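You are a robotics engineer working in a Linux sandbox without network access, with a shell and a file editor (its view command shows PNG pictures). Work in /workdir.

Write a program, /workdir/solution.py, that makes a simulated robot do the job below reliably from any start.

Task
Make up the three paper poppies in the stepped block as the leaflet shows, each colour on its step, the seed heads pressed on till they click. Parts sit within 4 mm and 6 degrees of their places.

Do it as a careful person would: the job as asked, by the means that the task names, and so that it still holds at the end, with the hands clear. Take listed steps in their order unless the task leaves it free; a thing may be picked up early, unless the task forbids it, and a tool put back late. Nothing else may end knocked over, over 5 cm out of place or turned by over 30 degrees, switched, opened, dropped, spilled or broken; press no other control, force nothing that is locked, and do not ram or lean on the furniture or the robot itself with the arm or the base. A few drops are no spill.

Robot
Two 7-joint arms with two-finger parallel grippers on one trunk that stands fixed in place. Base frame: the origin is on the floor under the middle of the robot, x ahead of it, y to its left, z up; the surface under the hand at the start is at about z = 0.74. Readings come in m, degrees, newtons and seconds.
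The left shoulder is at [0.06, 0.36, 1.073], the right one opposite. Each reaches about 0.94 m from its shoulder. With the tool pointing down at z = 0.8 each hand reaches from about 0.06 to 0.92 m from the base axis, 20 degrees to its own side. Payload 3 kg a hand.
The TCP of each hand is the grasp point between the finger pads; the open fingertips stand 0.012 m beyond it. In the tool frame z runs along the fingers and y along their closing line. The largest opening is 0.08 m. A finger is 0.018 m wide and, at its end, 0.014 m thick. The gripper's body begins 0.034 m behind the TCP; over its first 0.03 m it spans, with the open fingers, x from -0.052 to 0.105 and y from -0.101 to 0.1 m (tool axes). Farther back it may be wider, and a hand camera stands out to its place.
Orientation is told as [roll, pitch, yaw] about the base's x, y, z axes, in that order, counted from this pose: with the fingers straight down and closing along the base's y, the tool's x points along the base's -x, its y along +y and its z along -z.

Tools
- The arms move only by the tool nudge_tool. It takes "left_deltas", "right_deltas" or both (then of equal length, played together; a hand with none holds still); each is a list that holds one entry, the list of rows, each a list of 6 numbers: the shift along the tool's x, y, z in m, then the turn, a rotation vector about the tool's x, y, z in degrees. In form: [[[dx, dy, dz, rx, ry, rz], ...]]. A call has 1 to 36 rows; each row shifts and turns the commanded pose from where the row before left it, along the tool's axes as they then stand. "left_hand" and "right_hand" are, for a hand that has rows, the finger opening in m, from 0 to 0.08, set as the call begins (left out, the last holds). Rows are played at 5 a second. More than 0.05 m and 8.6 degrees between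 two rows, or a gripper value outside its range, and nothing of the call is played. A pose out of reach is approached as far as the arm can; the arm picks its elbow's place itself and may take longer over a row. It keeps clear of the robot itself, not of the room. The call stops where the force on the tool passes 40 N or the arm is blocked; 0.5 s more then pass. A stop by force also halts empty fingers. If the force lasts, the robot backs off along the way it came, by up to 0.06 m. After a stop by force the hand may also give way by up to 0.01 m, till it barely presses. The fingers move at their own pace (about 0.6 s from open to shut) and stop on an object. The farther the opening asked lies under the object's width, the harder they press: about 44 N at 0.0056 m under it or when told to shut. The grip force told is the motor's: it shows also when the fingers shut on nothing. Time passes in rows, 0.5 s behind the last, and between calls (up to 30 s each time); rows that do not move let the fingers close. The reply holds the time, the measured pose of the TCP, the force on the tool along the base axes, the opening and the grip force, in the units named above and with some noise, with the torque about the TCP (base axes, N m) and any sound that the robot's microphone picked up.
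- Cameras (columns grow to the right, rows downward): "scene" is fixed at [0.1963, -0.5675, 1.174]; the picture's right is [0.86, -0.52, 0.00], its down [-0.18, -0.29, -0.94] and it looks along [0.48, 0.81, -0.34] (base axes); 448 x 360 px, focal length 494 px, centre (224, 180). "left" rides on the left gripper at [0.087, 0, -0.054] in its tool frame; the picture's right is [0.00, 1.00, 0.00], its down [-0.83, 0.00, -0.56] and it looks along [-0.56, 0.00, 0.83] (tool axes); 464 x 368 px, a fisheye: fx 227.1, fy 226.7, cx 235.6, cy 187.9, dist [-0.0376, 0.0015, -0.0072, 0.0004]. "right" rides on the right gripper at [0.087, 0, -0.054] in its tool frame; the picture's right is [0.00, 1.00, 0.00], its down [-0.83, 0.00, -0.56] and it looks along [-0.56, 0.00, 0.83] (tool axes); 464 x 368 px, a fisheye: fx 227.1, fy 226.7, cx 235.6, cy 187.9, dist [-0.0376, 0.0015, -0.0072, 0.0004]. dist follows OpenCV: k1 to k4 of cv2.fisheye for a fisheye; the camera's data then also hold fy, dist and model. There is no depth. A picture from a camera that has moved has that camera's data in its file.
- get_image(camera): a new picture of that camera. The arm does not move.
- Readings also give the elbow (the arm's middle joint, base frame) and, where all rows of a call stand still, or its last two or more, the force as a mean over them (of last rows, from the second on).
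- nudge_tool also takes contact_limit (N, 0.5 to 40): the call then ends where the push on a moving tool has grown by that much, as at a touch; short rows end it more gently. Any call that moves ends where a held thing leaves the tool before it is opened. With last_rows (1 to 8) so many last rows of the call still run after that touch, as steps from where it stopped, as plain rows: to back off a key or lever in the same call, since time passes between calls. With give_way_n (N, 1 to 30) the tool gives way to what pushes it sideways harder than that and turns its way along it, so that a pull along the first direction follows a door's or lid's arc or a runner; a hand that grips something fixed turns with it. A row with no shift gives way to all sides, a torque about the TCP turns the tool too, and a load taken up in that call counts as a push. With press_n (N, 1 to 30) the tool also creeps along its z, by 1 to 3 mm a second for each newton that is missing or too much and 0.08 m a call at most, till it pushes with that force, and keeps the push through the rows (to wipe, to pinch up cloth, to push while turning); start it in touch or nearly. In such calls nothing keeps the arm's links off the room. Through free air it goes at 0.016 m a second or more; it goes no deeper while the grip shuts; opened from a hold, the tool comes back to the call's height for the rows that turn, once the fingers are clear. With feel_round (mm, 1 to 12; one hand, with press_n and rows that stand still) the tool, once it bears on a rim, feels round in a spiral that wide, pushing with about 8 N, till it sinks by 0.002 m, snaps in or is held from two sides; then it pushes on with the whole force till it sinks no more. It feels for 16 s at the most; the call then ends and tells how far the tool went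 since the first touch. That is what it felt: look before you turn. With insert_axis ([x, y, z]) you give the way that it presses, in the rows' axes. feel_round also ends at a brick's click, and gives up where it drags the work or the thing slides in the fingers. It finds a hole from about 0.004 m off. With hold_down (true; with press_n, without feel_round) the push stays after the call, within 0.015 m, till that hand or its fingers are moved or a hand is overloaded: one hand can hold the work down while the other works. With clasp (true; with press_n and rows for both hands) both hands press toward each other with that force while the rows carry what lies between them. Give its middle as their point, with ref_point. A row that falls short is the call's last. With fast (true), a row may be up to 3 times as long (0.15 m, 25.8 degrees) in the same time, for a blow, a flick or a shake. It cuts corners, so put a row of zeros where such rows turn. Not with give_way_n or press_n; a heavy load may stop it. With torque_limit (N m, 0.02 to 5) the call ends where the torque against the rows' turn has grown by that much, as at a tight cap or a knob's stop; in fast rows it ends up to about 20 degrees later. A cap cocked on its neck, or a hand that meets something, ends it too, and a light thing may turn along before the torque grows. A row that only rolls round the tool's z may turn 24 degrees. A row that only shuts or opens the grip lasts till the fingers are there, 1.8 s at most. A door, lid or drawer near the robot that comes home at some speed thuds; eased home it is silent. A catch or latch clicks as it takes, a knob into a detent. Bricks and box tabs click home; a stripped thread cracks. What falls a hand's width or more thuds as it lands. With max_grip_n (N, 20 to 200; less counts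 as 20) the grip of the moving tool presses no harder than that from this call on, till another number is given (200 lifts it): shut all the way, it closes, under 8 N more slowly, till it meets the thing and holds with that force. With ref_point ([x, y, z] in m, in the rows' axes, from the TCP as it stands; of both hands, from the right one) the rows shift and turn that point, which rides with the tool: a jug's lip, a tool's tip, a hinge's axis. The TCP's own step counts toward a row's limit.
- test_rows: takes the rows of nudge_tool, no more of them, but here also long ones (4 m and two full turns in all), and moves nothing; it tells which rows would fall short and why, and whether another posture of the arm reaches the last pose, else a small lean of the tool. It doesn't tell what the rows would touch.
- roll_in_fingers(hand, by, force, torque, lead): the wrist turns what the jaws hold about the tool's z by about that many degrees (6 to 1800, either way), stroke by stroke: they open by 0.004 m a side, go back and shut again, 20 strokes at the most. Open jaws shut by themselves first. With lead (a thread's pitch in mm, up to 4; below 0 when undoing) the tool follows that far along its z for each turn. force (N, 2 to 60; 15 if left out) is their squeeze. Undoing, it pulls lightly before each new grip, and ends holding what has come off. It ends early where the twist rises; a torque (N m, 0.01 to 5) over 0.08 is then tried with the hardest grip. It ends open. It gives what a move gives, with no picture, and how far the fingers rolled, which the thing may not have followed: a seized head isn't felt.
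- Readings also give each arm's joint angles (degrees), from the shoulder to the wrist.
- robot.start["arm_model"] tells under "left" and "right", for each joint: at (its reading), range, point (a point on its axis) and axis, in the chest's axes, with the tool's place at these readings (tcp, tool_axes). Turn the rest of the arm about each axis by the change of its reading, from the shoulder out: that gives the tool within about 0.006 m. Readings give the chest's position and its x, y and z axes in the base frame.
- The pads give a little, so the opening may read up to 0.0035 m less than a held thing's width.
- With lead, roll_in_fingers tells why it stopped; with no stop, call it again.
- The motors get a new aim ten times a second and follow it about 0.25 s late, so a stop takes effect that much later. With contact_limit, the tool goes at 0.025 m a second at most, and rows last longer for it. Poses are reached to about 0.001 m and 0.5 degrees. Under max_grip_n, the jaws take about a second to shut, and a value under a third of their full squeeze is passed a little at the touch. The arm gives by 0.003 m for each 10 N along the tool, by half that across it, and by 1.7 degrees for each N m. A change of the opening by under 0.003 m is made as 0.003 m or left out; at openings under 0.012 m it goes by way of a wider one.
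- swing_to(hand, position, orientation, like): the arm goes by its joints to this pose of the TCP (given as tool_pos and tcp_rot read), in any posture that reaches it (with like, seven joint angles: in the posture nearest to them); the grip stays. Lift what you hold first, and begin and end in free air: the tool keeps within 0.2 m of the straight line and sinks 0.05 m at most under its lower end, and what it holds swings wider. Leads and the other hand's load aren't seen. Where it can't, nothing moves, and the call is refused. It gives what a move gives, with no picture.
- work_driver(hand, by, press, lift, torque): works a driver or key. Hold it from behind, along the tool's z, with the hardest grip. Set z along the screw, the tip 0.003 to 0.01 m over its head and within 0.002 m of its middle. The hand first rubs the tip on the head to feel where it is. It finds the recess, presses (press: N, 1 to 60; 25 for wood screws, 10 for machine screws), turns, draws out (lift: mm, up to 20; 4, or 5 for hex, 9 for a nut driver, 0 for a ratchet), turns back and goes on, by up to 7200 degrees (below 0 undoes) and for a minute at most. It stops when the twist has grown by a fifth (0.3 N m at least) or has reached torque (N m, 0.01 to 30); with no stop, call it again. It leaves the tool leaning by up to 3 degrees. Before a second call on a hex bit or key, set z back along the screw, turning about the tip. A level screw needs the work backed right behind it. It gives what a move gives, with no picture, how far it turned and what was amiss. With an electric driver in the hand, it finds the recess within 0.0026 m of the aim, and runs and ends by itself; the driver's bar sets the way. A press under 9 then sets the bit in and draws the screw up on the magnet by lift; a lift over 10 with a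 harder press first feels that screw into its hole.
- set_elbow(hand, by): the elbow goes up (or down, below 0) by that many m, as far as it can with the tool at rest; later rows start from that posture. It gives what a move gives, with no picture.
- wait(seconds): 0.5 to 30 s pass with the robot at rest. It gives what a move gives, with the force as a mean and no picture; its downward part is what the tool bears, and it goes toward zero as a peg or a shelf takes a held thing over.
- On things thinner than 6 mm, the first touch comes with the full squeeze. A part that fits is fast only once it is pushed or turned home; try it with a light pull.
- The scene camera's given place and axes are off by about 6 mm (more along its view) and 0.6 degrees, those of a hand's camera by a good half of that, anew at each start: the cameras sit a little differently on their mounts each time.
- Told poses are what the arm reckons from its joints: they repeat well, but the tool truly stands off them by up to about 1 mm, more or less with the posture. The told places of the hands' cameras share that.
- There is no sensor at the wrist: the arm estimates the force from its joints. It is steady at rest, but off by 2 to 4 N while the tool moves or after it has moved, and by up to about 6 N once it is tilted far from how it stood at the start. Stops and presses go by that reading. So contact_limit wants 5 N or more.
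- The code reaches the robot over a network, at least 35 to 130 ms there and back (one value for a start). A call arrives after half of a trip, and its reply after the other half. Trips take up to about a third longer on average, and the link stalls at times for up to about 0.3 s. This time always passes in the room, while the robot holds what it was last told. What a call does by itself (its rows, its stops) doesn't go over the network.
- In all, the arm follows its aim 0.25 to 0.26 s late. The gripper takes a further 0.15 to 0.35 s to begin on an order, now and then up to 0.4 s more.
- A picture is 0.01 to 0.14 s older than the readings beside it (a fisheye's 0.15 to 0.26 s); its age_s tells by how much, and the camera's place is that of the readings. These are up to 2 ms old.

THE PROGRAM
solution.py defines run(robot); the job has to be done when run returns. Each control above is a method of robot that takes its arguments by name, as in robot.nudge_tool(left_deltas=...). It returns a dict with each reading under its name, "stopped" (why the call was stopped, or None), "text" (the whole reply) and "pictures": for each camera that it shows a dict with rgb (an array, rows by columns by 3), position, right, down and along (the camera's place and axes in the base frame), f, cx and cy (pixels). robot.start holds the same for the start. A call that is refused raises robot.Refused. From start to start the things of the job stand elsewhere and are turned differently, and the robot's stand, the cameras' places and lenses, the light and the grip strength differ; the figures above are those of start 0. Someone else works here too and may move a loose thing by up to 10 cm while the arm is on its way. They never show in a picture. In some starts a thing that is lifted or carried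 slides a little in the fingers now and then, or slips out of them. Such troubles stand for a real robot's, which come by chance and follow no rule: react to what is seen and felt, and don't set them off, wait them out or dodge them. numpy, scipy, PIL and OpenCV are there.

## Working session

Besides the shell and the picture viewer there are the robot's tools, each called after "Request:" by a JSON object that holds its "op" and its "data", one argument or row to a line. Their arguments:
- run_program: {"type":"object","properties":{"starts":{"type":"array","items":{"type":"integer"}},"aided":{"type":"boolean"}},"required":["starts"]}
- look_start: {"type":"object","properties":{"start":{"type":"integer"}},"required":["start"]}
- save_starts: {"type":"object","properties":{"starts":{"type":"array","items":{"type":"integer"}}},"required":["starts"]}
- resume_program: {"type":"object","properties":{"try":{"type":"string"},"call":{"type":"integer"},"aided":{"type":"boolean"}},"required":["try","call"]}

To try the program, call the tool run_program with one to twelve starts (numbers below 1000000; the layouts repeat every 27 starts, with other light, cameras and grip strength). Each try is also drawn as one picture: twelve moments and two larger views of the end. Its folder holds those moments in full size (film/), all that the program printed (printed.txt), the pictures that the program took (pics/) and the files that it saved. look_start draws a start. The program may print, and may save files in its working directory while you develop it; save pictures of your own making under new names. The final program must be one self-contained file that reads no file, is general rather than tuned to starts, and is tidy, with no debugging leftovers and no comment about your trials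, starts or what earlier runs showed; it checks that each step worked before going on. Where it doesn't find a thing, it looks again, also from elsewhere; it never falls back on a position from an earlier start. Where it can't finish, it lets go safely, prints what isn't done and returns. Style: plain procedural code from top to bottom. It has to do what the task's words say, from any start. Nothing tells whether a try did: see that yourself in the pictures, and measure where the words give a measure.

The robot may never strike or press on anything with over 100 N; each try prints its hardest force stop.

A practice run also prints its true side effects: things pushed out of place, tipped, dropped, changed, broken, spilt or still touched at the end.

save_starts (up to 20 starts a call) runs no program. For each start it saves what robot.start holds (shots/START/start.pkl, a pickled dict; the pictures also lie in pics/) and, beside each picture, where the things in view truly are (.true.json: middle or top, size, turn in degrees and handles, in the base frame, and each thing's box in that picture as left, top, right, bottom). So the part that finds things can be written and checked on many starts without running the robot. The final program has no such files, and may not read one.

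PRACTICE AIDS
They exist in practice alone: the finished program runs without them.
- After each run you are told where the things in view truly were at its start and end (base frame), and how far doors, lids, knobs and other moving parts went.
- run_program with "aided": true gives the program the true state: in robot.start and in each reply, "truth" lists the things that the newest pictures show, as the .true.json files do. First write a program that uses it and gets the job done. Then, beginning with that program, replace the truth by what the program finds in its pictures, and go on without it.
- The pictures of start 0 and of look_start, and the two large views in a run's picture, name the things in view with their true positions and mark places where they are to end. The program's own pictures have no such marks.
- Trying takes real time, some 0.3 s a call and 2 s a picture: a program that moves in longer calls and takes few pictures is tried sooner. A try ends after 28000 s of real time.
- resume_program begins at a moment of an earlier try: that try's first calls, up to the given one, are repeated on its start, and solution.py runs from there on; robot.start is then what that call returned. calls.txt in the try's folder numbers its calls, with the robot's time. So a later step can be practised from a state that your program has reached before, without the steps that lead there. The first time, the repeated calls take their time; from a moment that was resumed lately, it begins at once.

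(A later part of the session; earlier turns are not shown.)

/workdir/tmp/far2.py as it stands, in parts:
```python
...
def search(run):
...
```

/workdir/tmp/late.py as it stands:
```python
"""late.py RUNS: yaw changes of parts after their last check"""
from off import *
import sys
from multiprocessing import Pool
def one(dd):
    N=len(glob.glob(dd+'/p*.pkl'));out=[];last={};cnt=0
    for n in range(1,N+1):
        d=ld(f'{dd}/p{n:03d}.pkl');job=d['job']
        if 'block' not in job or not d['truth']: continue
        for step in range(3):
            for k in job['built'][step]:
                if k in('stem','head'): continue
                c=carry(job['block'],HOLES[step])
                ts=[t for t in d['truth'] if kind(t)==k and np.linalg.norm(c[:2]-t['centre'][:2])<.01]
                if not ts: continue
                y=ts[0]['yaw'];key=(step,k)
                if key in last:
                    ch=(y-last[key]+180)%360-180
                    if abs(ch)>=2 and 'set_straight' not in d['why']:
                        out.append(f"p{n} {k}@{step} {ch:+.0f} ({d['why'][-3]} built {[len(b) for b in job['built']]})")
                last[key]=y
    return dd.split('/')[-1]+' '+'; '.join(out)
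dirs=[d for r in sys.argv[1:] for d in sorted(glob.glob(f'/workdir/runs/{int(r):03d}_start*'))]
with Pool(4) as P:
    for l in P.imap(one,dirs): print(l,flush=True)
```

Request:
{"op": "run_program", "data": {
  "starts": [171,172,173,174,175,176,177,178,179,180,181,182],
  "aided": true
}}

```text
start 171: the program ran to its end; ended at 1092 s after 700 calls; force stops 0; side effects: none; picture: runs/059_start171/film.png
truly, at the start (base frame, m): stepped block middle [0.67, 0.309, 0.767], turned -91.0 degrees; poppy stem middle [0.762, 0.022, 0.814], turned -74.0 degrees; leaf collar middle [0.547, 0.265, 0.751], turned -93.0 degrees; large orange petal cup middle [0.552, 0.026, 0.754], turned -175.0 degrees; small orange petal cup middle [0.466, 0.345, 0.753], turned -102.0 degrees; poppy stem middle [0.776, -0.028, 0.814], turned -74.0 degrees; leaf collar middle [0.817, 0.184, 0.751], turned 113.0 degrees; large yellow petal cup middle [0.539, 0.498, 0.754], turned 17.0 degrees; small yellow petal cup middle [0.534, 0.142, 0.753], turned 81.0 degrees; poppy stem middle [0.79, -0.078, 0.814], turned -74.0 degrees; leaf collar middle [0.455, -0.097, 0.751], turned -9.0 degrees; large pink petal cup middle [0.784, 0.441, 0.754], turned -144.0 degrees; small pink petal cup middle [0.786, 0.293, 0.753], turned 29.0 degrees; seed head middle [0.591, 0.235, 0.749], turned -21.0 degrees; seed head middle [0.448, 0.188, 0.749], turned 139.0 degrees; seed head middle [0.434, 0.269, 0.749], turned -16.0 degrees
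truly, at the end (base frame, m): stepped block middle [0.67, 0.309, 0.767], turned -91.0 degrees; poppy stem middle [0.669, 0.215, 0.814], turned -59.0 degrees; leaf collar middle [0.669, 0.215, 0.807], turned -70.0 degrees; large orange petal cup middle [0.671, 0.403, 0.896], turned -164.0 degrees; small orange petal cup middle [0.671, 0.403, 0.903], turned -60.0 degrees; poppy stem middle [0.67, 0.309, 0.826], turned -76.0 degrees; leaf collar middle [0.669, 0.309, 0.819], turned 37.0 degrees; large yellow petal cup middle [0.67, 0.309, 0.884], turned -19.0 degrees; small yellow petal cup middle [0.67, 0.309, 0.891], turned 126.0 degrees; poppy stem middle [0.671, 0.403, 0.838], turned -44.0 degrees; leaf collar middle [0.671, 0.403, 0.831], turned -55.0 degrees; large pink petal cup middle [0.669, 0.215, 0.872], turned -162.0 degrees; small pink petal cup middle [0.669, 0.215, 0.879], turned -58.0 degrees; seed head middle [0.671, 0.403, 0.914], turned 114.0 degrees; seed head middle [0.67, 0.309, 0.902], turned -49.0 degrees; seed head middle [0.669, 0.215, 0.89], turned -50.0 degrees
stem: the left hand did not get there: stopped in row 3 (left hand): the held thing left the tool; the commanded pose is now the measured one
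stem: the left hand did not get there: stopped in row 24 (left hand): the held thing left the tool; the commanded pose is now the measured one
The three poppies are made up.
cpu 70 pics 154 calls 491

start 172: the program ran to its end; ended at 1312 s after 840 calls; force stops 0; side effects: none; picture: runs/059_start172/film.png
truly, at the start (base frame, m): stepped block middle [0.693, 0.251, 0.767], turned -91.0 degrees; poppy stem middle [0.775, 0.138, 0.814], turned -89.0 degrees; leaf collar middle [0.541, 0.487, 0.751], turned -63.0 degrees; large orange petal cup middle [0.453, 0.06, 0.754], turned 98.0 degrees; small orange petal cup middle [0.588, 0.261, 0.753], turned 177.0 degrees; poppy stem middle [0.776, 0.086, 0.814], turned -89.0 degrees; leaf collar middle [0.503, 0.317, 0.751], turned 91.0 degrees; large yellow petal cup middle [0.398, 0.559, 0.754], turned 105.0 degrees; small yellow petal cup middle [0.789, 0.247, 0.753], turned -48.0 degrees; poppy stem middle [0.776, 0.034, 0.814], turned -89.0 degrees; leaf collar middle [0.555, 0.054, 0.751], turned -102.0 degrees; large pink petal cup middle [0.769, 0.542, 0.754], turned -108.0 degrees; small pink petal cup middle [0.81, 0.408, 0.753], turned 78.0 degrees; seed head middle [0.848, 0.094, 0.749], turned -117.0 degrees; seed head middle [0.614, 0.064, 0.749], turned 109.0 degrees; seed head middle [0.643, 0.473, 0.749], turned 75.0 degrees
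truly, at the end (base frame, m): stepped block middle [0.693, 0.251, 0.767], turned -91.0 degrees; poppy stem middle [0.691, 0.158, 0.814], turned -83.0 degrees; leaf collar middle [0.692, 0.251, 0.819], turned -146.0 degrees; large orange petal cup middle [0.695, 0.346, 0.896], turned 125.0 degrees; small orange petal cup middle [0.695, 0.346, 0.903], turned 126.0 degrees; poppy stem middle [0.693, 0.251, 0.826], turned -76.0 degrees; leaf collar middle [0.691, 0.158, 0.807], turned 111.0 degrees; large yellow petal cup middle [0.693, 0.251, 0.884], turned 54.0 degrees; small yellow petal cup middle [0.693, 0.252, 0.891], turned -57.0 degrees; poppy stem middle [0.695, 0.346, 0.838], turned -60.0 degrees; leaf collar middle [0.695, 0.345, 0.831], turned -56.0 degrees; large pink petal cup middle [0.691, 0.157, 0.872], turned -90.0 degrees; small pink petal cup middle [0.691, 0.157, 0.879], turned 33.0 degrees; seed head middle [0.695, 0.346, 0.914], turned -34.0 degrees; seed head middle [0.691, 0.158, 0.89], turned -70.0 degrees; seed head middle [0.693, 0.251, 0.902], turned -40.0 degrees
stem: the small pink is not where it was
stem: something is in the way at the head
The three poppies are made up.
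cpu 91 pics 172 calls 600

start 173: the program ran to its end; ended at 822 s after 556 calls; force stops 0; side effects: none; picture: runs/059_start173/film.png
truly, at the start (base frame, m): stepped block middle [0.687, 0.257, 0.767], turned -76.0 degrees; poppy stem middle [0.808, 0.017, 0.814], turned -89.0 degrees; leaf collar middle [0.419, 0.289, 0.751], turned -85.0 degrees; large orange petal cup middle [0.468, -0.008, 0.754], turned -124.0 degrees; small orange petal cup middle [0.718, 0.505, 0.753], turned 115.0 degrees; poppy stem middle [0.808, -0.035, 0.814], turned -89.0 degrees; leaf collar middle [0.539, 0.24, 0.751], turned -107.0 degrees; large yellow petal cup middle [0.547, 0.626, 0.754], turned -2.0 degrees; small yellow petal cup middle [0.708, -0.083, 0.753], turned -129.0 degrees; poppy stem middle [0.809, -0.087, 0.814], turned -89.0 degrees; leaf collar middle [0.412, 0.164, 0.751], turned -16.0 degrees; large pink petal cup middle [0.541, 0.363, 0.754], turned -177.0 degrees; small pink petal cup middle [0.812, 0.451, 0.753], turned -103.0 degrees; seed head middle [0.601, -0.083, 0.749], turned 74.0 degrees; seed head middle [0.565, 0.071, 0.749], turned 126.0 degrees; seed head middle [0.707, 0.037, 0.749], turned 87.0 degrees
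truly, at the end (base frame, m): stepped block middle [0.687, 0.257, 0.767], turned -76.0 degrees; poppy stem middle [0.71, 0.166, 0.814], turned -73.0 degrees; leaf collar middle [0.71, 0.166, 0.807], turned -56.0 degrees; large orange petal cup middle [0.664, 0.348, 0.896], turned -77.0 degrees; small orange petal cup middle [0.665, 0.348, 0.903], turned -42.0 degrees; poppy stem middle [0.687, 0.257, 0.826], turned -90.0 degrees; leaf collar middle [0.687, 0.256, 0.819], turned -130.0 degrees; large yellow petal cup middle [0.687, 0.257, 0.884], turned -76.0 degrees; small yellow petal cup middle [0.687, 0.257, 0.891], turned -133.0 degrees; poppy stem middle [0.665, 0.348, 0.838], turned -60.0 degrees; leaf collar middle [0.665, 0.348, 0.831], turned -42.0 degrees; large pink petal cup middle [0.71, 0.166, 0.872], turned 141.0 degrees; small pink petal cup middle [0.711, 0.166, 0.879], turned -130.0 degrees; seed head middle [0.665, 0.348, 0.914], turned -45.0 degrees; seed head middle [0.71, 0.166, 0.89], turned -61.0 degrees; seed head middle [0.687, 0.257, 0.902], turned -60.0 degrees
The three poppies are made up.
cpu 34 pics 120 calls 401

start 174: the program ran to its end; ended at 984 s after 682 calls; force stops 0; side effects: none; picture: runs/059_start174/film.png
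truly, at the start (base frame, m): stepped block middle [0.665, 0.3, 0.767], turned -90.0 degrees; poppy stem middle [0.77, 0.085, 0.814], turned -75.0 degrees; leaf collar middle [0.45, 0.426, 0.751], turned -72.0 degrees; large orange petal cup middle [0.536, -0.022, 0.754], turned 139.0 degrees; small orange petal cup middle [0.786, 0.456, 0.753], turned -9.0 degrees; poppy stem middle [0.784, 0.035, 0.814], turned -75.0 degrees; leaf collar middle [0.595, 0.371, 0.751], turned -92.0 degrees; large yellow petal cup middle [0.459, 0.548, 0.754], turned 146.0 degrees; small yellow petal cup middle [0.811, 0.195, 0.753], turned -162.0 degrees; poppy stem middle [0.797, -0.015, 0.814], turned -75.0 degrees; leaf collar middle [0.585, 0.109, 0.751], turned -15.0 degrees; large pink petal cup middle [0.673, 0.519, 0.754], turned -18.0 degrees; small pink petal cup middle [0.759, 0.356, 0.753], turned 32.0 degrees; seed head middle [0.425, 0.122, 0.749], turned 3.0 degrees; seed head middle [0.545, 0.367, 0.749], turned 33.0 degrees; seed head middle [0.459, 0.325, 0.749], turned 162.0 degrees
truly, at the end (base frame, m): stepped block middle [0.665, 0.3, 0.767], turned -90.0 degrees; poppy stem middle [0.665, 0.206, 0.814], turned -75.0 degrees; leaf collar middle [0.665, 0.207, 0.807], turned -70.0 degrees; large orange petal cup middle [0.665, 0.395, 0.896], turned -163.0 degrees; small orange petal cup middle [0.665, 0.395, 0.903], turned -55.0 degrees; poppy stem middle [0.665, 0.3, 0.826], turned -60.0 degrees; leaf collar middle [0.665, 0.395, 0.831], turned 126.0 degrees; large yellow petal cup middle [0.665, 0.3, 0.884], turned 128.0 degrees; small yellow petal cup middle [0.665, 0.3, 0.891], turned -143.0 degrees; poppy stem middle [0.665, 0.394, 0.838], turned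 -60.0 degrees; leaf collar middle [0.665, 0.3, 0.819], turned -143.0 degrees; large pink petal cup middle [0.665, 0.207, 0.872], turned -18.0 degrees; small pink petal cup middle [0.665, 0.207, 0.879], turned 35.0 degrees; seed head middle [0.665, 0.206, 0.89], turned -34.0 degrees; seed head middle [0.665, 0.3, 0.903], turned -68.0 degrees; seed head middle [0.665, 0.394, 0.914], turned -44.0 degrees
The three poppies are made up.
cpu 40 pics 139 calls 501

start 175: the program ran to its end; ended at 901 s after 596 calls; force stops 0; side effects: none; picture: runs/059_start175/film.png
truly, at the start (base frame, m): stepped block middle [0.66, 0.288, 0.767], turned -89.0 degrees; poppy stem middle [0.808, 0.021, 0.814], turned -92.0 degrees; leaf collar middle [0.476, 0.357, 0.751], turned -32.0 degrees; large orange petal cup middle [0.666, -0.046, 0.754], turned 71.0 degrees; small orange petal cup middle [0.787, 0.374, 0.753], turned 140.0 degrees; poppy stem middle [0.806, -0.031, 0.814], turned -92.0 degrees; leaf collar middle [0.544, 0.245, 0.751], turned -11.0 degrees; large yellow petal cup middle [0.501, 0.488, 0.754], turned -112.0 degrees; small yellow petal cup middle [0.746, 0.141, 0.753], turned -85.0 degrees; poppy stem middle [0.804, -0.083, 0.814], turned -92.0 degrees; leaf collar middle [0.534, 0.163, 0.751], turned 167.0 degrees; large pink petal cup middle [0.776, 0.494, 0.754], turned -14.0 degrees; small pink petal cup middle [0.781, 0.264, 0.753], turned 88.0 degrees; seed head middle [0.512, -0.029, 0.749], turned 114.0 degrees; seed head middle [0.707, 0.072, 0.749], turned 146.0 degrees; seed head middle [0.509, 0.105, 0.749], turned 16.0 degrees
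truly, at the end (base frame, m): stepped block middle [0.66, 0.288, 0.767], turned -89.0 degrees; poppy stem middle [0.662, 0.194, 0.814], turned -91.0 degrees; leaf collar middle [0.661, 0.195, 0.807], turned -69.0 degrees; large orange petal cup middle [0.658, 0.382, 0.896], turned 129.0 degrees; small orange petal cup middle [0.658, 0.382, 0.903], turned 127.0 degrees; poppy stem middle [0.66, 0.288, 0.826], turned -62.0 degrees; leaf collar middle [0.66, 0.288, 0.819], turned -142.0 degrees; large yellow petal cup middle [0.66, 0.289, 0.884], turned -160.0 degrees; small yellow petal cup middle [0.66, 0.289, 0.891], turned -142.0 degrees; poppy stem middle [0.658, 0.382, 0.838], turned -61.0 degrees; leaf collar middle [0.658, 0.382, 0.831], turned 125.0 degrees; large pink petal cup middle [0.661, 0.195, 0.872], turned -161.0 degrees; small pink petal cup middle [0.661, 0.195, 0.879], turned 37.0 degrees; seed head middle [0.661, 0.194, 0.89], turned -59.0 degrees; seed head middle [0.658, 0.382, 0.914], turned -44.0 degrees; seed head middle [0.66, 0.288, 0.902], turned -52.0 degrees
The three poppies are made up.
cpu 43 pics 128 calls 427

start 176: the program ran to its end; ended at 942 s after 584 calls; force stops 0; side effects: none; picture: runs/059_start176/film.png
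truly, at the start (base frame, m): stepped block middle [0.652, 0.278, 0.767], turned 96.0 degrees; poppy stem middle [0.772, 0.04, 0.814], turned -91.0 degrees; leaf collar middle [0.691, 0.491, 0.751], turned 101.0 degrees; large orange petal cup middle [0.664, -0.054, 0.754], turned -90.0 degrees; small orange petal cup middle [0.803, 0.344, 0.753], turned 48.0 degrees; poppy stem middle [0.771, -0.012, 0.814], turned -91.0 degrees; leaf collar middle [0.482, 0.359, 0.751], turned -131.0 degrees; large yellow petal cup middle [0.505, 0.485, 0.754], turned -30.0 degrees; small yellow petal cup middle [0.414, 0.184, 0.753], turned -63.0 degrees; poppy stem middle [0.77, -0.064, 0.814], turned -91.0 degrees; leaf collar middle [0.579, 0.087, 0.751], turned -175.0 degrees; large pink petal cup middle [0.789, 0.499, 0.754], turned -17.0 degrees; small pink petal cup middle [0.534, -0.048, 0.753], turned -34.0 degrees; seed head middle [0.556, 0.149, 0.749], turned 10.0 degrees; seed head middle [0.855, -0.016, 0.749], turned 22.0 degrees; seed head middle [0.374, -0.064, 0.749], turned 143.0 degrees
truly, at the end (base frame, m): stepped block middle [0.652, 0.278, 0.767], turned 96.0 degrees; poppy stem middle [0.642, 0.372, 0.814], turned -68.0 degrees; leaf collar middle [0.663, 0.185, 0.831], turned -49.0 degrees; large orange petal cup middle [0.663, 0.185, 0.896], turned -47.0 degrees; small orange petal cup middle [0.662, 0.185, 0.903], turned 40.0 degrees; poppy stem middle [0.652, 0.278, 0.826], turned -70.0 degrees; leaf collar middle [0.641, 0.372, 0.807], turned -64.0 degrees; large yellow petal cup middle [0.652, 0.278, 0.884], turned -47.0 degrees; small yellow petal cup middle [0.652, 0.279, 0.891], turned -48.0 degrees; poppy stem middle [0.663, 0.185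, 0.838], turned -100.0 degrees; leaf collar middle [0.652, 0.279, 0.819], turned -135.0 degrees; large pink petal cup middle [0.642, 0.372, 0.872], turned 165.0 degrees; small pink petal cup middle [0.642, 0.371, 0.879], turned 42.0 degrees; seed head middle [0.652, 0.278, 0.902], turned -55.0 degrees; seed head middle [0.663, 0.185, 0.914], turned -56.0 degrees; seed head middle [0.642, 0.372, 0.891], turned -37.0 degrees
The three poppies are made up.
cpu 52 pics 125 calls 419

start 177: the program ran to its end; ended at 1023 s after 685 calls; force stops 0; side effects: none; picture: runs/059_start177/film.png
truly, at the start (base frame, m): stepped block middle [0.405, 0.386, 0.767], turned -89.0 degrees; poppy stem middle [0.814, 0.233, 0.814], turned -91.0 degrees; leaf collar middle [0.548, 0.38, 0.751], turned -73.0 degrees; large orange petal cup middle [0.546, 0.257, 0.754], turned 27.0 degrees; small orange petal cup middle [0.665, 0.527, 0.753], turned 117.0 degrees; poppy stem middle [0.813, 0.181, 0.814], turned -91.0 degrees; leaf collar middle [0.687, 0.216, 0.751], turned 17.0 degrees; large yellow petal cup middle [0.555, 0.585, 0.754], turned -8.0 degrees; small yellow petal cup middle [0.782, 0.002, 0.753], turned 11.0 degrees; poppy stem middle [0.811, 0.129, 0.814], turned -91.0 degrees; leaf collar middle [0.682, 0.008, 0.751], turned -84.0 degrees; large pink petal cup middle [0.79, 0.569, 0.754], turned 2.0 degrees; small pink petal cup middle [0.751, 0.469, 0.753], turned -7.0 degrees; seed head middle [0.754, 0.105, 0.749], turned -71.0 degrees; seed head middle [0.739, 0.338, 0.749], turned -68.0 degrees; seed head middle [0.654, 0.394, 0.749], turned -153.0 degrees
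truly, at the end (base frame, m): stepped block middle [0.405, 0.386, 0.767], turned -89.0 degrees; poppy stem middle [0.404, 0.48, 0.838], turned -106.0 degrees; leaf collar middle [0.406, 0.292, 0.807], turned -69.0 degrees; large orange petal cup middle [0.404, 0.48, 0.896], turned 55.0 degrees; small orange petal cup middle [0.404, 0.48, 0.903], turned 126.0 degrees; poppy stem middle [0.405, 0.386, 0.826], turned -16.0 degrees; leaf collar middle [0.404, 0.48, 0.831], turned -54.0 degrees; large yellow petal cup middle [0.405, 0.386, 0.884], turned -18.0 degrees; small yellow petal cup middle [0.404, 0.386, 0.891], turned 34.0 degrees; poppy stem middle [0.405, 0.292, 0.814], turned -46.0 degrees; leaf collar middle [0.404, 0.386, 0.819], turned 38.0 degrees; large pink petal cup middle [0.406, 0.293, 0.872], turned -162.0 degrees; small pink petal cup middle [0.405, 0.292, 0.879], turned -53.0 degrees; seed head middle [0.405, 0.292, 0.89], turned -68.0 degrees; seed head middle [0.405, 0.386, 0.902], turned -70.0 degrees; seed head middle [0.404, 0.48, 0.914], turned -20.0 degrees
The three poppies are made up.
cpu 49 pics 135 calls 509

start 178: the program ran to its end; ended at 985 s after 623 calls; force stops 0; side effects: none; picture: runs/059_start178/film.png
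truly, at the start (base frame, m): stepped block middle [0.686, 0.207, 0.767], turned -91.0 degrees; poppy stem middle [0.814, 0.045, 0.814], turned -96.0 degrees; leaf collar middle [0.452, 0.299, 0.751], turned -72.0 degrees; large orange petal cup middle [0.685, -0.071, 0.754], turned 39.0 degrees; small orange petal cup middle [0.81, 0.432, 0.753], turned -40.0 degrees; poppy stem middle [0.808, -0.007, 0.814], turned -96.0 degrees; leaf collar middle [0.503, 0.511, 0.751], turned -88.0 degrees; large yellow petal cup middle [0.585, 0.488, 0.754], turned 10.0 degrees; small yellow petal cup middle [0.774, 0.217, 0.753], turned 172.0 degrees; poppy stem middle [0.803, -0.058, 0.814], turned -96.0 degrees; leaf collar middle [0.473, 0.215, 0.751], turned -12.0 degrees; large pink petal cup middle [0.707, 0.436, 0.754], turned -4.0 degrees; small pink petal cup middle [0.789, 0.326, 0.753], turned 177.0 degrees; seed head middle [0.55, 0.398, 0.749], turned -50.0 degrees; seed head middle [0.554, 0.218, 0.749], turned 92.0 degrees; seed head middle [0.55, 0.06, 0.749], turned -123.0 degrees
truly, at the end (base frame, m): stepped block middle [0.686, 0.207, 0.767], turned -91.0 degrees; poppy stem middle [0.685, 0.113, 0.814], turned -79.0 degrees; leaf collar middle [0.685, 0.113, 0.807], turned -70.0 degrees; large orange petal cup middle [0.687, 0.302, 0.896], turned 53.0 degrees; small orange petal cup middle [0.687, 0.302, 0.903], turned -56.0 degrees; poppy stem middle [0.686, 0.207, 0.826], turned -83.0 degrees; leaf collar middle [0.688, 0.301, 0.831], turned -57.0 degrees; large yellow petal cup middle [0.686, 0.208, 0.884], turned -21.0 degrees; small yellow petal cup middle [0.686, 0.208, 0.891], turned 126.0 degrees; poppy stem middle [0.687, 0.301, 0.838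], turned -81.0 degrees; leaf collar middle [0.686, 0.207, 0.819], turned -145.0 degrees; large pink petal cup middle [0.684, 0.114, 0.872], turned -18.0 degrees; small pink petal cup middle [0.685, 0.114, 0.879], turned 124.0 degrees; seed head middle [0.685, 0.113, 0.89], turned -70.0 degrees; seed head middle [0.686, 0.207, 0.902], turned -70.0 degrees; seed head middle [0.687, 0.301, 0.914], turned -57.0 degrees
The three poppies are made up.
cpu 51 pics 133 calls 444

start 179: the program ran to its end; ended at 975 s after 638 calls; force stops 0; side effects: none; picture: runs/059_start179/film.png
truly, at the start (base frame, m): stepped block middle [0.682, 0.313, 0.767], turned -87.0 degrees; poppy stem middle [0.801, 0.124, 0.814], turned -89.0 degrees; leaf collar middle [0.472, 0.454, 0.751], turned 18.0 degrees; large orange petal cup middle [0.569, 0.133, 0.754], turned -6.0 degrees; small orange petal cup middle [0.795, 0.45, 0.753], turned -62.0 degrees; poppy stem middle [0.802, 0.072, 0.814], turned -89.0 degrees; leaf collar middle [0.44, 0.07, 0.751], turned -75.0 degrees; large yellow petal cup middle [0.41, 0.325, 0.754], turned -127.0 degrees; small yellow petal cup middle [0.58, 0.237, 0.753], turned 180.0 degrees; poppy stem middle [0.802, 0.02, 0.814], turned -89.0 degrees; leaf collar middle [0.711, 0.055, 0.751], turned 100.0 degrees; large pink petal cup middle [0.636, 0.525, 0.754], turned 9.0 degrees; small pink petal cup middle [0.783, 0.309, 0.753], turned 94.0 degrees; seed head middle [0.614, -0.038, 0.749], turned -99.0 degrees; seed head middle [0.642, 0.05, 0.749], turned 180.0 degrees; seed head middle [0.74, -0.08, 0.749], turned 155.0 degrees
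truly, at the end (base frame, m): stepped block middle [0.682, 0.313, 0.767], turned -87.0 degrees; poppy stem middle [0.682, 0.313, 0.826], turned -101.0 degrees; leaf collar middle [0.682, 0.313, 0.819], turned -139.0 degrees; large orange petal cup middle [0.677, 0.407, 0.896], turned 57.0 degrees; small orange petal cup middle [0.677, 0.407, 0.903], turned -52.0 degrees; poppy stem middle [0.688, 0.219, 0.814], turned -42.0 degrees; leaf collar middle [0.688, 0.219, 0.807], turned -68.0 degrees; large yellow petal cup middle [0.682, 0.313, 0.884], turned -157.0 degrees; small yellow petal cup middle [0.682, 0.313, 0.891], turned 129.0 degrees; poppy stem middle [0.677, 0.407, 0.838], turned -86.0 degrees; leaf collar middle [0.678, 0.407, 0.831], turned 128.0 degrees; large pink petal cup middle [0.688, 0.219, 0.872], turned 56.0 degrees; small pink petal cup middle [0.688, 0.22, 0.879], turned 38.0 degrees; seed head middle [0.682, 0.313, 0.902], turned -65.0 degrees; seed head middle [0.677, 0.407, 0.914], turned -43.0 degrees; seed head middle [0.688, 0.219, 0.89], turned -79.0 degrees
The three poppies are made up.
cpu 63 pics 132 calls 456

start 180: the program ran to its end; ended at 965 s after 633 calls; force stops 0; side effects: none; picture: runs/059_start180/film.png
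truly, at the start (base frame, m): stepped block middle [0.665, 0.25, 0.767], turned -90.0 degrees; poppy stem middle [0.713, 0.054, 0.814], turned -96.0 degrees; leaf collar middle [0.771, 0.344, 0.751], turned 116.0 degrees; large orange petal cup middle [0.516, 0.108, 0.754], turned 116.0 degrees; small orange petal cup middle [0.792, 0.455, 0.753], turned -60.0 degrees; poppy stem middle [0.707, 0.002, 0.814], turned -96.0 degrees; leaf collar middle [0.451, 0.359, 0.751], turned 48.0 degrees; large yellow petal cup middle [0.528, 0.59, 0.754], turned 85.0 degrees; small yellow petal cup middle [0.799, 0.155, 0.753], turned -136.0 degrees; poppy stem middle [0.701, -0.049, 0.814], turned -96.0 degrees; leaf collar middle [0.536, 0.478, 0.751], turned 25.0 degrees; large pink petal cup middle [0.666, 0.47, 0.754], turned -7.0 degrees; small pink petal cup middle [0.818, 0.247, 0.753], turned -87.0 degrees; seed head middle [0.574, 0.219, 0.749], turned -73.0 degrees; seed head middle [0.539, 0.294, 0.749], turned 41.0 degrees; seed head middle [0.568, 0.013, 0.749], turned -40.0 degrees
truly, at the end (base frame, m): stepped block middle [0.665, 0.25, 0.767], turned -90.0 degrees; poppy stem middle [0.665, 0.156, 0.814], turned -81.0 degrees; leaf collar middle [0.665, 0.157, 0.807], turned 109.0 degrees; large orange petal cup middle [0.665, 0.345, 0.896], turned -162.0 degrees; small orange petal cup middle [0.664, 0.345, 0.903], turned -56.0 degrees; poppy stem middle [0.665, 0.25, 0.826], turned -81.0 degrees; leaf collar middle [0.665, 0.25, 0.819], turned 35.0 degrees; large yellow petal cup middle [0.665, 0.251, 0.884], turned 54.0 degrees; small yellow petal cup middle [0.665, 0.25, 0.891], turned 124.0 degrees; poppy stem middle [0.665, 0.345, 0.838], turned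 -65.0 degrees; leaf collar middle [0.665, 0.344, 0.831], turned -54.0 degrees; large pink petal cup middle [0.665, 0.157, 0.872], turned -19.0 degrees; small pink petal cup middle [0.665, 0.157, 0.879], turned -144.0 degrees; seed head middle [0.665, 0.251, 0.903], turned -69.0 degrees; seed head middle [0.665, 0.156, 0.89], turned -49.0 degrees; seed head middle [0.665, 0.345, 0.914], turned -46.0 degrees
The three poppies are made up.
cpu 48 pics 135 calls 456

start 181: the program ran to its end; ended at 1100 s after 710 calls; force stops 0; side effects: none; picture: runs/059_start181/film.png
truly, at the start (base frame, m): stepped block middle [0.665, 0.251, 0.767], turned -89.0 degrees; poppy stem middle [0.812, 0.031, 0.814], turned -85.0 degrees; leaf collar middle [0.443, 0.304, 0.751], turned -12.0 degrees; large orange petal cup middle [0.465, -0.007, 0.754], turned -162.0 degrees; small orange petal cup middle [0.757, 0.395, 0.753], turned 73.0 degrees; poppy stem middle [0.817, -0.02, 0.814], turned -85.0 degrees; leaf collar middle [0.559, 0.24, 0.751], turned 60.0 degrees; large yellow petal cup middle [0.625, 0.469, 0.754], turned -108.0 degrees; small yellow petal cup middle [0.802, 0.143, 0.753], turned -69.0 degrees; poppy stem middle [0.822, -0.072, 0.814], turned -85.0 degrees; leaf collar middle [0.513, 0.129, 0.751], turned 50.0 degrees; large pink petal cup middle [0.774, 0.507, 0.754], turned -110.0 degrees; small pink petal cup middle [0.797, 0.261, 0.753], turned 73.0 degrees; seed head middle [0.664, 0.079, 0.749], turned 30.0 degrees; seed head middle [0.737, -0.043, 0.749], turned 4.0 degrees; seed head middle [0.457, 0.229, 0.749], turned -34.0 degrees
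truly, at the end (base frame, m): stepped block middle [0.665, 0.251, 0.767], turned -89.0 degrees; poppy stem middle [0.668, 0.158, 0.814], turned -84.0 degrees; leaf collar middle [0.663, 0.345, 0.831], turned -52.0 degrees; large orange petal cup middle [0.663, 0.346, 0.896], turned -90.0 degrees; small orange petal cup middle [0.663, 0.346, 0.903], turned 125.0 degrees; poppy stem middle [0.665, 0.252, 0.826], turned -85.0 degrees; leaf collar middle [0.668, 0.158, 0.807], turned 110.0 degrees; large yellow petal cup middle [0.665, 0.252, 0.884], turned -87.0 degrees; small yellow petal cup middle [0.665, 0.252, 0.891], turned -144.0 degrees; poppy stem middle [0.663, 0.345, 0.838], turned -68.0 degrees; leaf collar middle [0.665, 0.251, 0.819], turned 39.0 degrees; large pink petal cup middle [0.668, 0.158, 0.872], turned 128.0 degrees; small pink petal cup middle [0.668, 0.158, 0.879], turned 36.0 degrees; seed head middle [0.665, 0.252, 0.902], turned -55.0 degrees; seed head middle [0.663, 0.346, 0.914], turned -44.0 degrees; seed head middle [0.668, 0.158, 0.89], turned -71.0 degrees
collar: the collar is not where it was
The three poppies are made up.
cpu 58 pics 152 calls 494

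start 182: the program ran to its end; ended at 1022 s after 644 calls; force stops 0; side effects: none; picture: runs/059_start182/film.png
truly, at the start (base frame, m): stepped block middle [0.633, 0.284, 0.767], turned -97.0 degrees; poppy stem middle [0.807, 0.039, 0.814], turned -90.0 degrees; leaf collar middle [0.796, 0.184, 0.751], turned 32.0 degrees; large orange petal cup middle [0.624, -0.096, 0.754], turned 132.0 degrees; small orange petal cup middle [0.78, 0.456, 0.753], turned 172.0 degrees; poppy stem middle [0.806, -0.013, 0.814], turned -90.0 degrees; leaf collar middle [0.498, 0.207, 0.751], turned 155.0 degrees; large yellow petal cup middle [0.441, 0.344, 0.754], turned -74.0 degrees; small yellow petal cup middle [0.576, 0.018, 0.753], turned -127.0 degrees; poppy stem middle [0.806, -0.065, 0.814], turned -90.0 degrees; leaf collar middle [0.745, 0.091, 0.751], turned -95.0 degrees; large pink petal cup middle [0.564, 0.508, 0.754], turned -176.0 degrees; small pink petal cup middle [0.78, 0.291, 0.753], turned -163.0 degrees; seed head middle [0.547, 0.099, 0.749], turned -153.0 degrees; seed head middle [0.649, 0.092, 0.749], turned -40.0 degrees; seed head middle [0.386, 0.106, 0.749], turned 169.0 degrees
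truly, at the end (base frame, m): stepped block middle [0.633, 0.284, 0.767], turned -97.0 degrees; poppy stem middle [0.622, 0.191, 0.814], turned -97.0 degrees; leaf collar middle [0.633, 0.284, 0.819], turned 30.0 degrees; large orange petal cup middle [0.645, 0.378, 0.896], turned -169.0 degrees; small orange petal cup middle [0.645, 0.378, 0.903], turned 121.0 degrees; poppy stem middle [0.633, 0.284, 0.826], turned -83.0 degrees; leaf collar middle [0.622, 0.191, 0.807], turned 104.0 degrees; large yellow petal cup middle [0.633, 0.285, 0.884], turned -96.0 degrees; small yellow petal cup middle [0.633, 0.284, 0.891], turned -63.0 degrees; poppy stem middle [0.645, 0.378, 0.838], turned -68.0 degrees; leaf collar middle [0.645, 0.378, 0.831], turned 118.0 degrees; large pink petal cup middle [0.621, 0.191, 0.872], turned 120.0 degrees; small pink petal cup middle [0.621, 0.191, 0.879], turned 116.0 degrees; seed head middle [0.645, 0.378, 0.914], turned -47.0 degrees; seed head middle [0.633, 0.284, 0.902], turned -44.0 degrees; seed head middle [0.622, 0.191, 0.89], turned -68.0 degrees
collar: the collar is not where it was
The three poppies are made up.
cpu 53 pics 137 calls 460
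```

```bash
cd /workdir/tmp && python3 fin.py 59; python3 late.py 59; grep -n "TROUBLE" ../runs/059_start*/log.txt | cut -c1-220; cat fin.py
```

```text
059_start171 [[1, 1, 1], [-1, 0, 1], [-5, 1, -3]] 
059_start172 [[0, -2, 2], [0, 1, 1], [0, -2, -2]] 
059_start173 [[-1, -1, 0], [-1, 0, 1], [-2, -3, 0]] 
059_start174 [[1, 0, 0], [-1, 2, 0], [-1, 1, -1]] 
059_start175 [[-1, 0, 0], [2, 1, 0], [0, 1, 0]] 
059_start176 [[0, 2, 0], [1, 1, -3], [-2, 0, 0]] 
059_start177 [[0, 0, 0], [0, -1, -1], [-1, -3, 0]] 
059_start178 [[-1, -1, 1], [0, -2, 1], [-1, 1, -1]] 
059_start179 [[0, 1, -1], [0, 2, -1], [-1, 0, -1]] 
059_start180 [[1, -2, -1], [0, 0, -1], [-2, -2, 0]] 
059_start181 [[2, 1, -1], [-1, 2, 1], [-2, -1, -1]] 
059_start182 [[0, 0, 1], [0, 1, 1], [2, -2, -3]] 
059_start171 
059_start172 p155 collar@2 +2 (check_seated built [4, 4, 4])
059_start173 
059_start174 
059_start175 
059_start176 p82 large pink@2 -3 (check_seated built [3, 3, 3])
059_start177 
059_start178 
059_start179 
059_start180 
059_start181 
059_start182 
../runs/059_start171/log.txt:66:TROUBLE the left hand did not get there: stopped in row 3 (left hand): the held thing left the tool; the commanded pose is now the measured one match 0.8528610354223434
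../runs/059_start171/log.txt:176:TROUBLE the left hand did not get there: stopped in row 24 (left hand): the held thing left the tool; the commanded pose is now the measured one match 0.7336956521739131
../runs/059_start172/log.txt:54:TROUBLE the small pink is not where it was match 0.0
../runs/059_start172/log.txt:140:TROUBLE something is in the way at the head match 0.38181818181818183
../runs/059_start181/log.txt:292:TROUBLE the collar is not where it was match 0.0
../runs/059_start182/log.txt:271:TROUBLE the collar is not where it was match 0.0
"""fin.py RUNS: final yaw errors (collar, large, small) from the last aided picture"""
from off import *
import sys
for run in sys.argv[1:]:
  for dd in sorted(glob.glob(f'/workdir/runs/{int(run):03d}_start*'),key=lambda d:int(d.split('start')[1])):
    fs=sorted(glob.glob(dd+'/p*.pkl'));T={}
    for f in fs[-30:]:
        d=ld(f)
        for t in d['truth']:
            if kind(t)=='block': B=t
        for t in d['truth']:
            for s in range(3):
                if np.linalg.norm(t['centre'][:2]-carry(d['job']['block'],HOLES[s])[:2])<.006: T[kind(t).split()[0],s]=t
    o=[]
    for k,per in(('collar',180),('large',72),('small',90)):
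        o.append([round((T[k,s]['yaw']-B['yaw']-{'collar':LEAF_YAWS[s],'large':0,'small':36}[k]+per/2)%per-per/2) if (k,s) in T else None for s in range(3)])
    bad=any(v is None or abs(v)>5 for r in o for v in r)
    print(dd.split('/')[-1],o,'<<<<' if bad else '')
```

View /workdir/runs/059_start171/film.png

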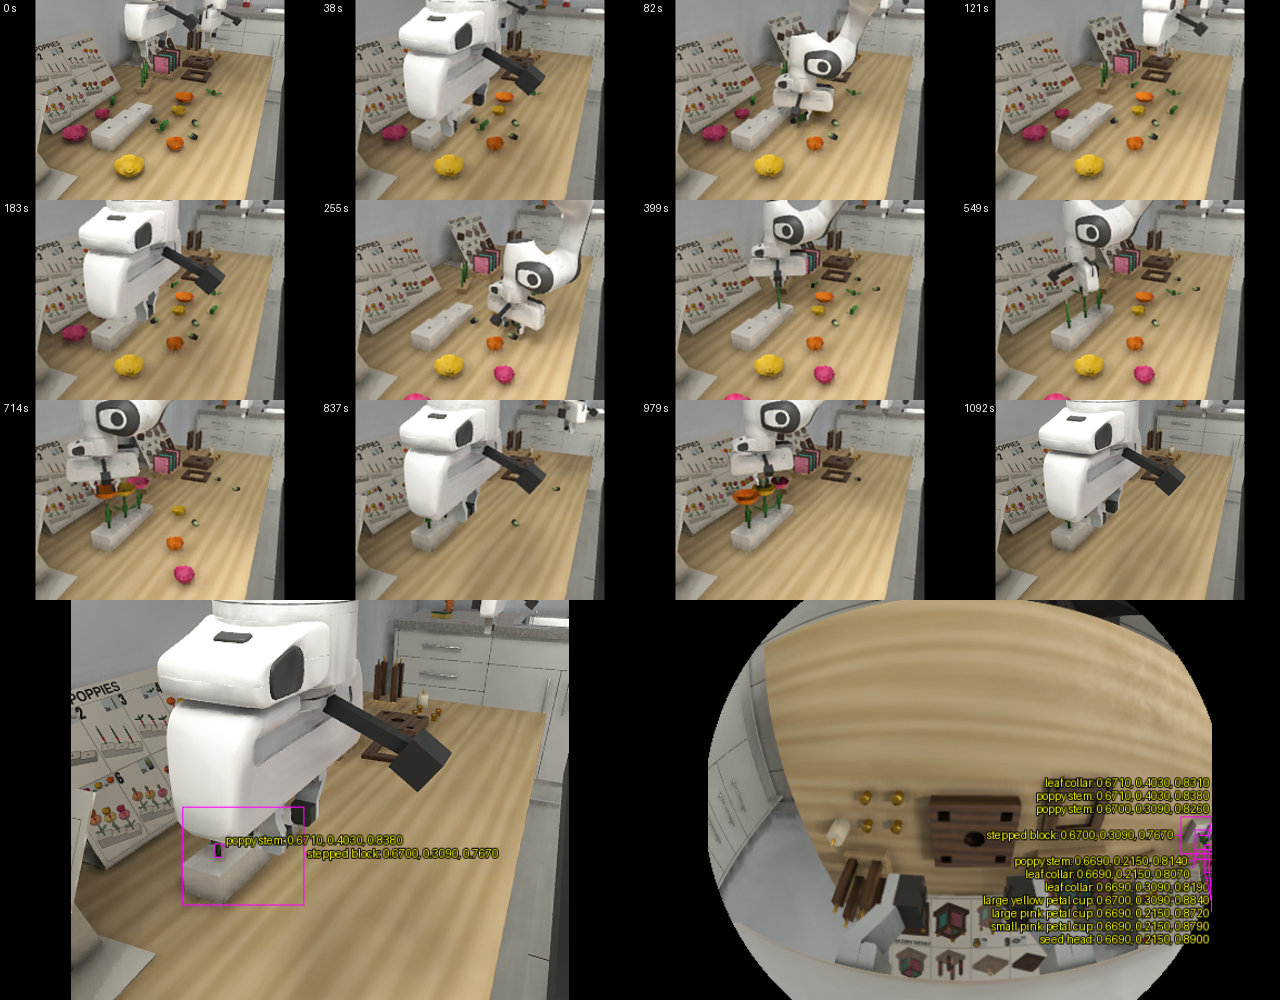

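```bash
cd /workdir/tmp && grep -n "seated.*small" ../runs/059_start171/log.txt | cut -c1-200; grep -h "seated.*small" ../runs/05[269]_start*/log.txt | python3 -c "
import sys,re,numpy as np
E=[];M=[]
for l in sys.stdin:
    m=re.search(r'yaw (-?\d+)/(-?[\d.]+) miss (-?[\d.]+)',l)
    if m:
        e=(float(m[1])-float(m[2])+45)%90-45;E.append(e);M.append(float(m[3]))
E=np.array(E);M=np.array(M)
print(len(E),'est-true',E.mean().round(2),E.std().round(2),np.unique(E,return_counts=True))
print('miss',M.mean().round(2),M.std().round(2),np.sort(M.round(0))[[0,1,2,3,4,5,-6,-5,-4,-3,-2,-1]])
"; python3 fin.py 52 56 | cut -c1-100
```

```text
598:  seated m0.88 small pink est-true [-0.3  0.4  1.1] tilt 0.4/0 yaw -58/-58.0 miss 3.0
634:  seated m0.78 small yellow est-true [-0.1  0.8  1. ] tilt 1.2/0 yaw -53/126.0 miss -1.6
670:  seated m0.90 small orange est-true [-0.9 -0.6  0.8] tilt 0.4/0 yaw -57/-60.0 miss 2.8
144 est-true 0.9 1.02 (array([-1.,  0.,  1.,  2.,  3.]), array([ 9, 47, 46, 33,  9]))
miss 0.08 4.18 [-16. -13. -11.  -9.  -8.  -7.   9.  10.  10.  14.  14.  18.]
052_start132 [[0, -1, 0], [1, 1, 1], [0, -2, 1]] 
052_start133 [[0, 0, -1], [0, 2, 1], [0, -2, -2]] 
052_start134 [[-2, 0, 8], [2, -1, -1], [-3, 0, -1]] <<<<
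052_start135 [[1, 1, 1], [1, 1, 3], [-3, -1, 2]] 
052_start136 [[-1, -1, 0], [-1, 1, -1], [-3, 2, -1]] 
052_start137 [[0, 0, -1], [1, -1, 1], [1, -1, 0]] 
052_start138 [[0, 1, 1], [0, 0, 1], [-1, 1, 0]] 
052_start139 [[0, 0, 0], [-1, 1, 0], [-1, 2, 1]] 
052_start140 [[1, 0, 0], [-1, 1, 1], [1, 0, 0]] 
052_start141 [[1, -1, -1], [1, 1, -1], [1, 0, 0]] 
052_start142 [[1, -1, 0], [0, 0, 0], [-4, 1, -2]] 
052_start143 [[0, -1, -1], [1, 0, 2], [-1, -1, 0]] 
056_start144 [[0, 1, 0], [1, 0, -1], [0, 1, -2]] 
056_start145 [[2, 0, 1], [1, 0, 0], [0, -1, -3]] 
056_start146 [[0, 1, 0], [-1, -1, 0], [-3, 0, -1]] 
056_start147 [[-1, 0, 1], [-1, 0, 1], [-4, 3, -1]] 
056_start148 [[0, 0, 0], [2, 0, 0], [1, -6, 0]] <<<<
056_start149 [[1, 0, -1], [2, 1, 0], [1, 0, -1]] 
056_start150 [[-3, -1, -1], [0, -1, -2], [0, -3, 0]] 
056_start151 [[0, 1, 0], [0, -1, 1], [-2, 2, 0]] 
056_start152 [[1, 1, 1], [0, 0, 0], [-2, 1, 0]] 
056_start153 [[0, 0, 0], [0, 0, 1], [-3, 1, -2]] 
056_start154 [[1, 1, -1], [0, -1, -2], [0, -2, 0]] 
056_start155 [[1, 6, 0], [-1, -1, 0], [2, -4, -2]] <<<<
```

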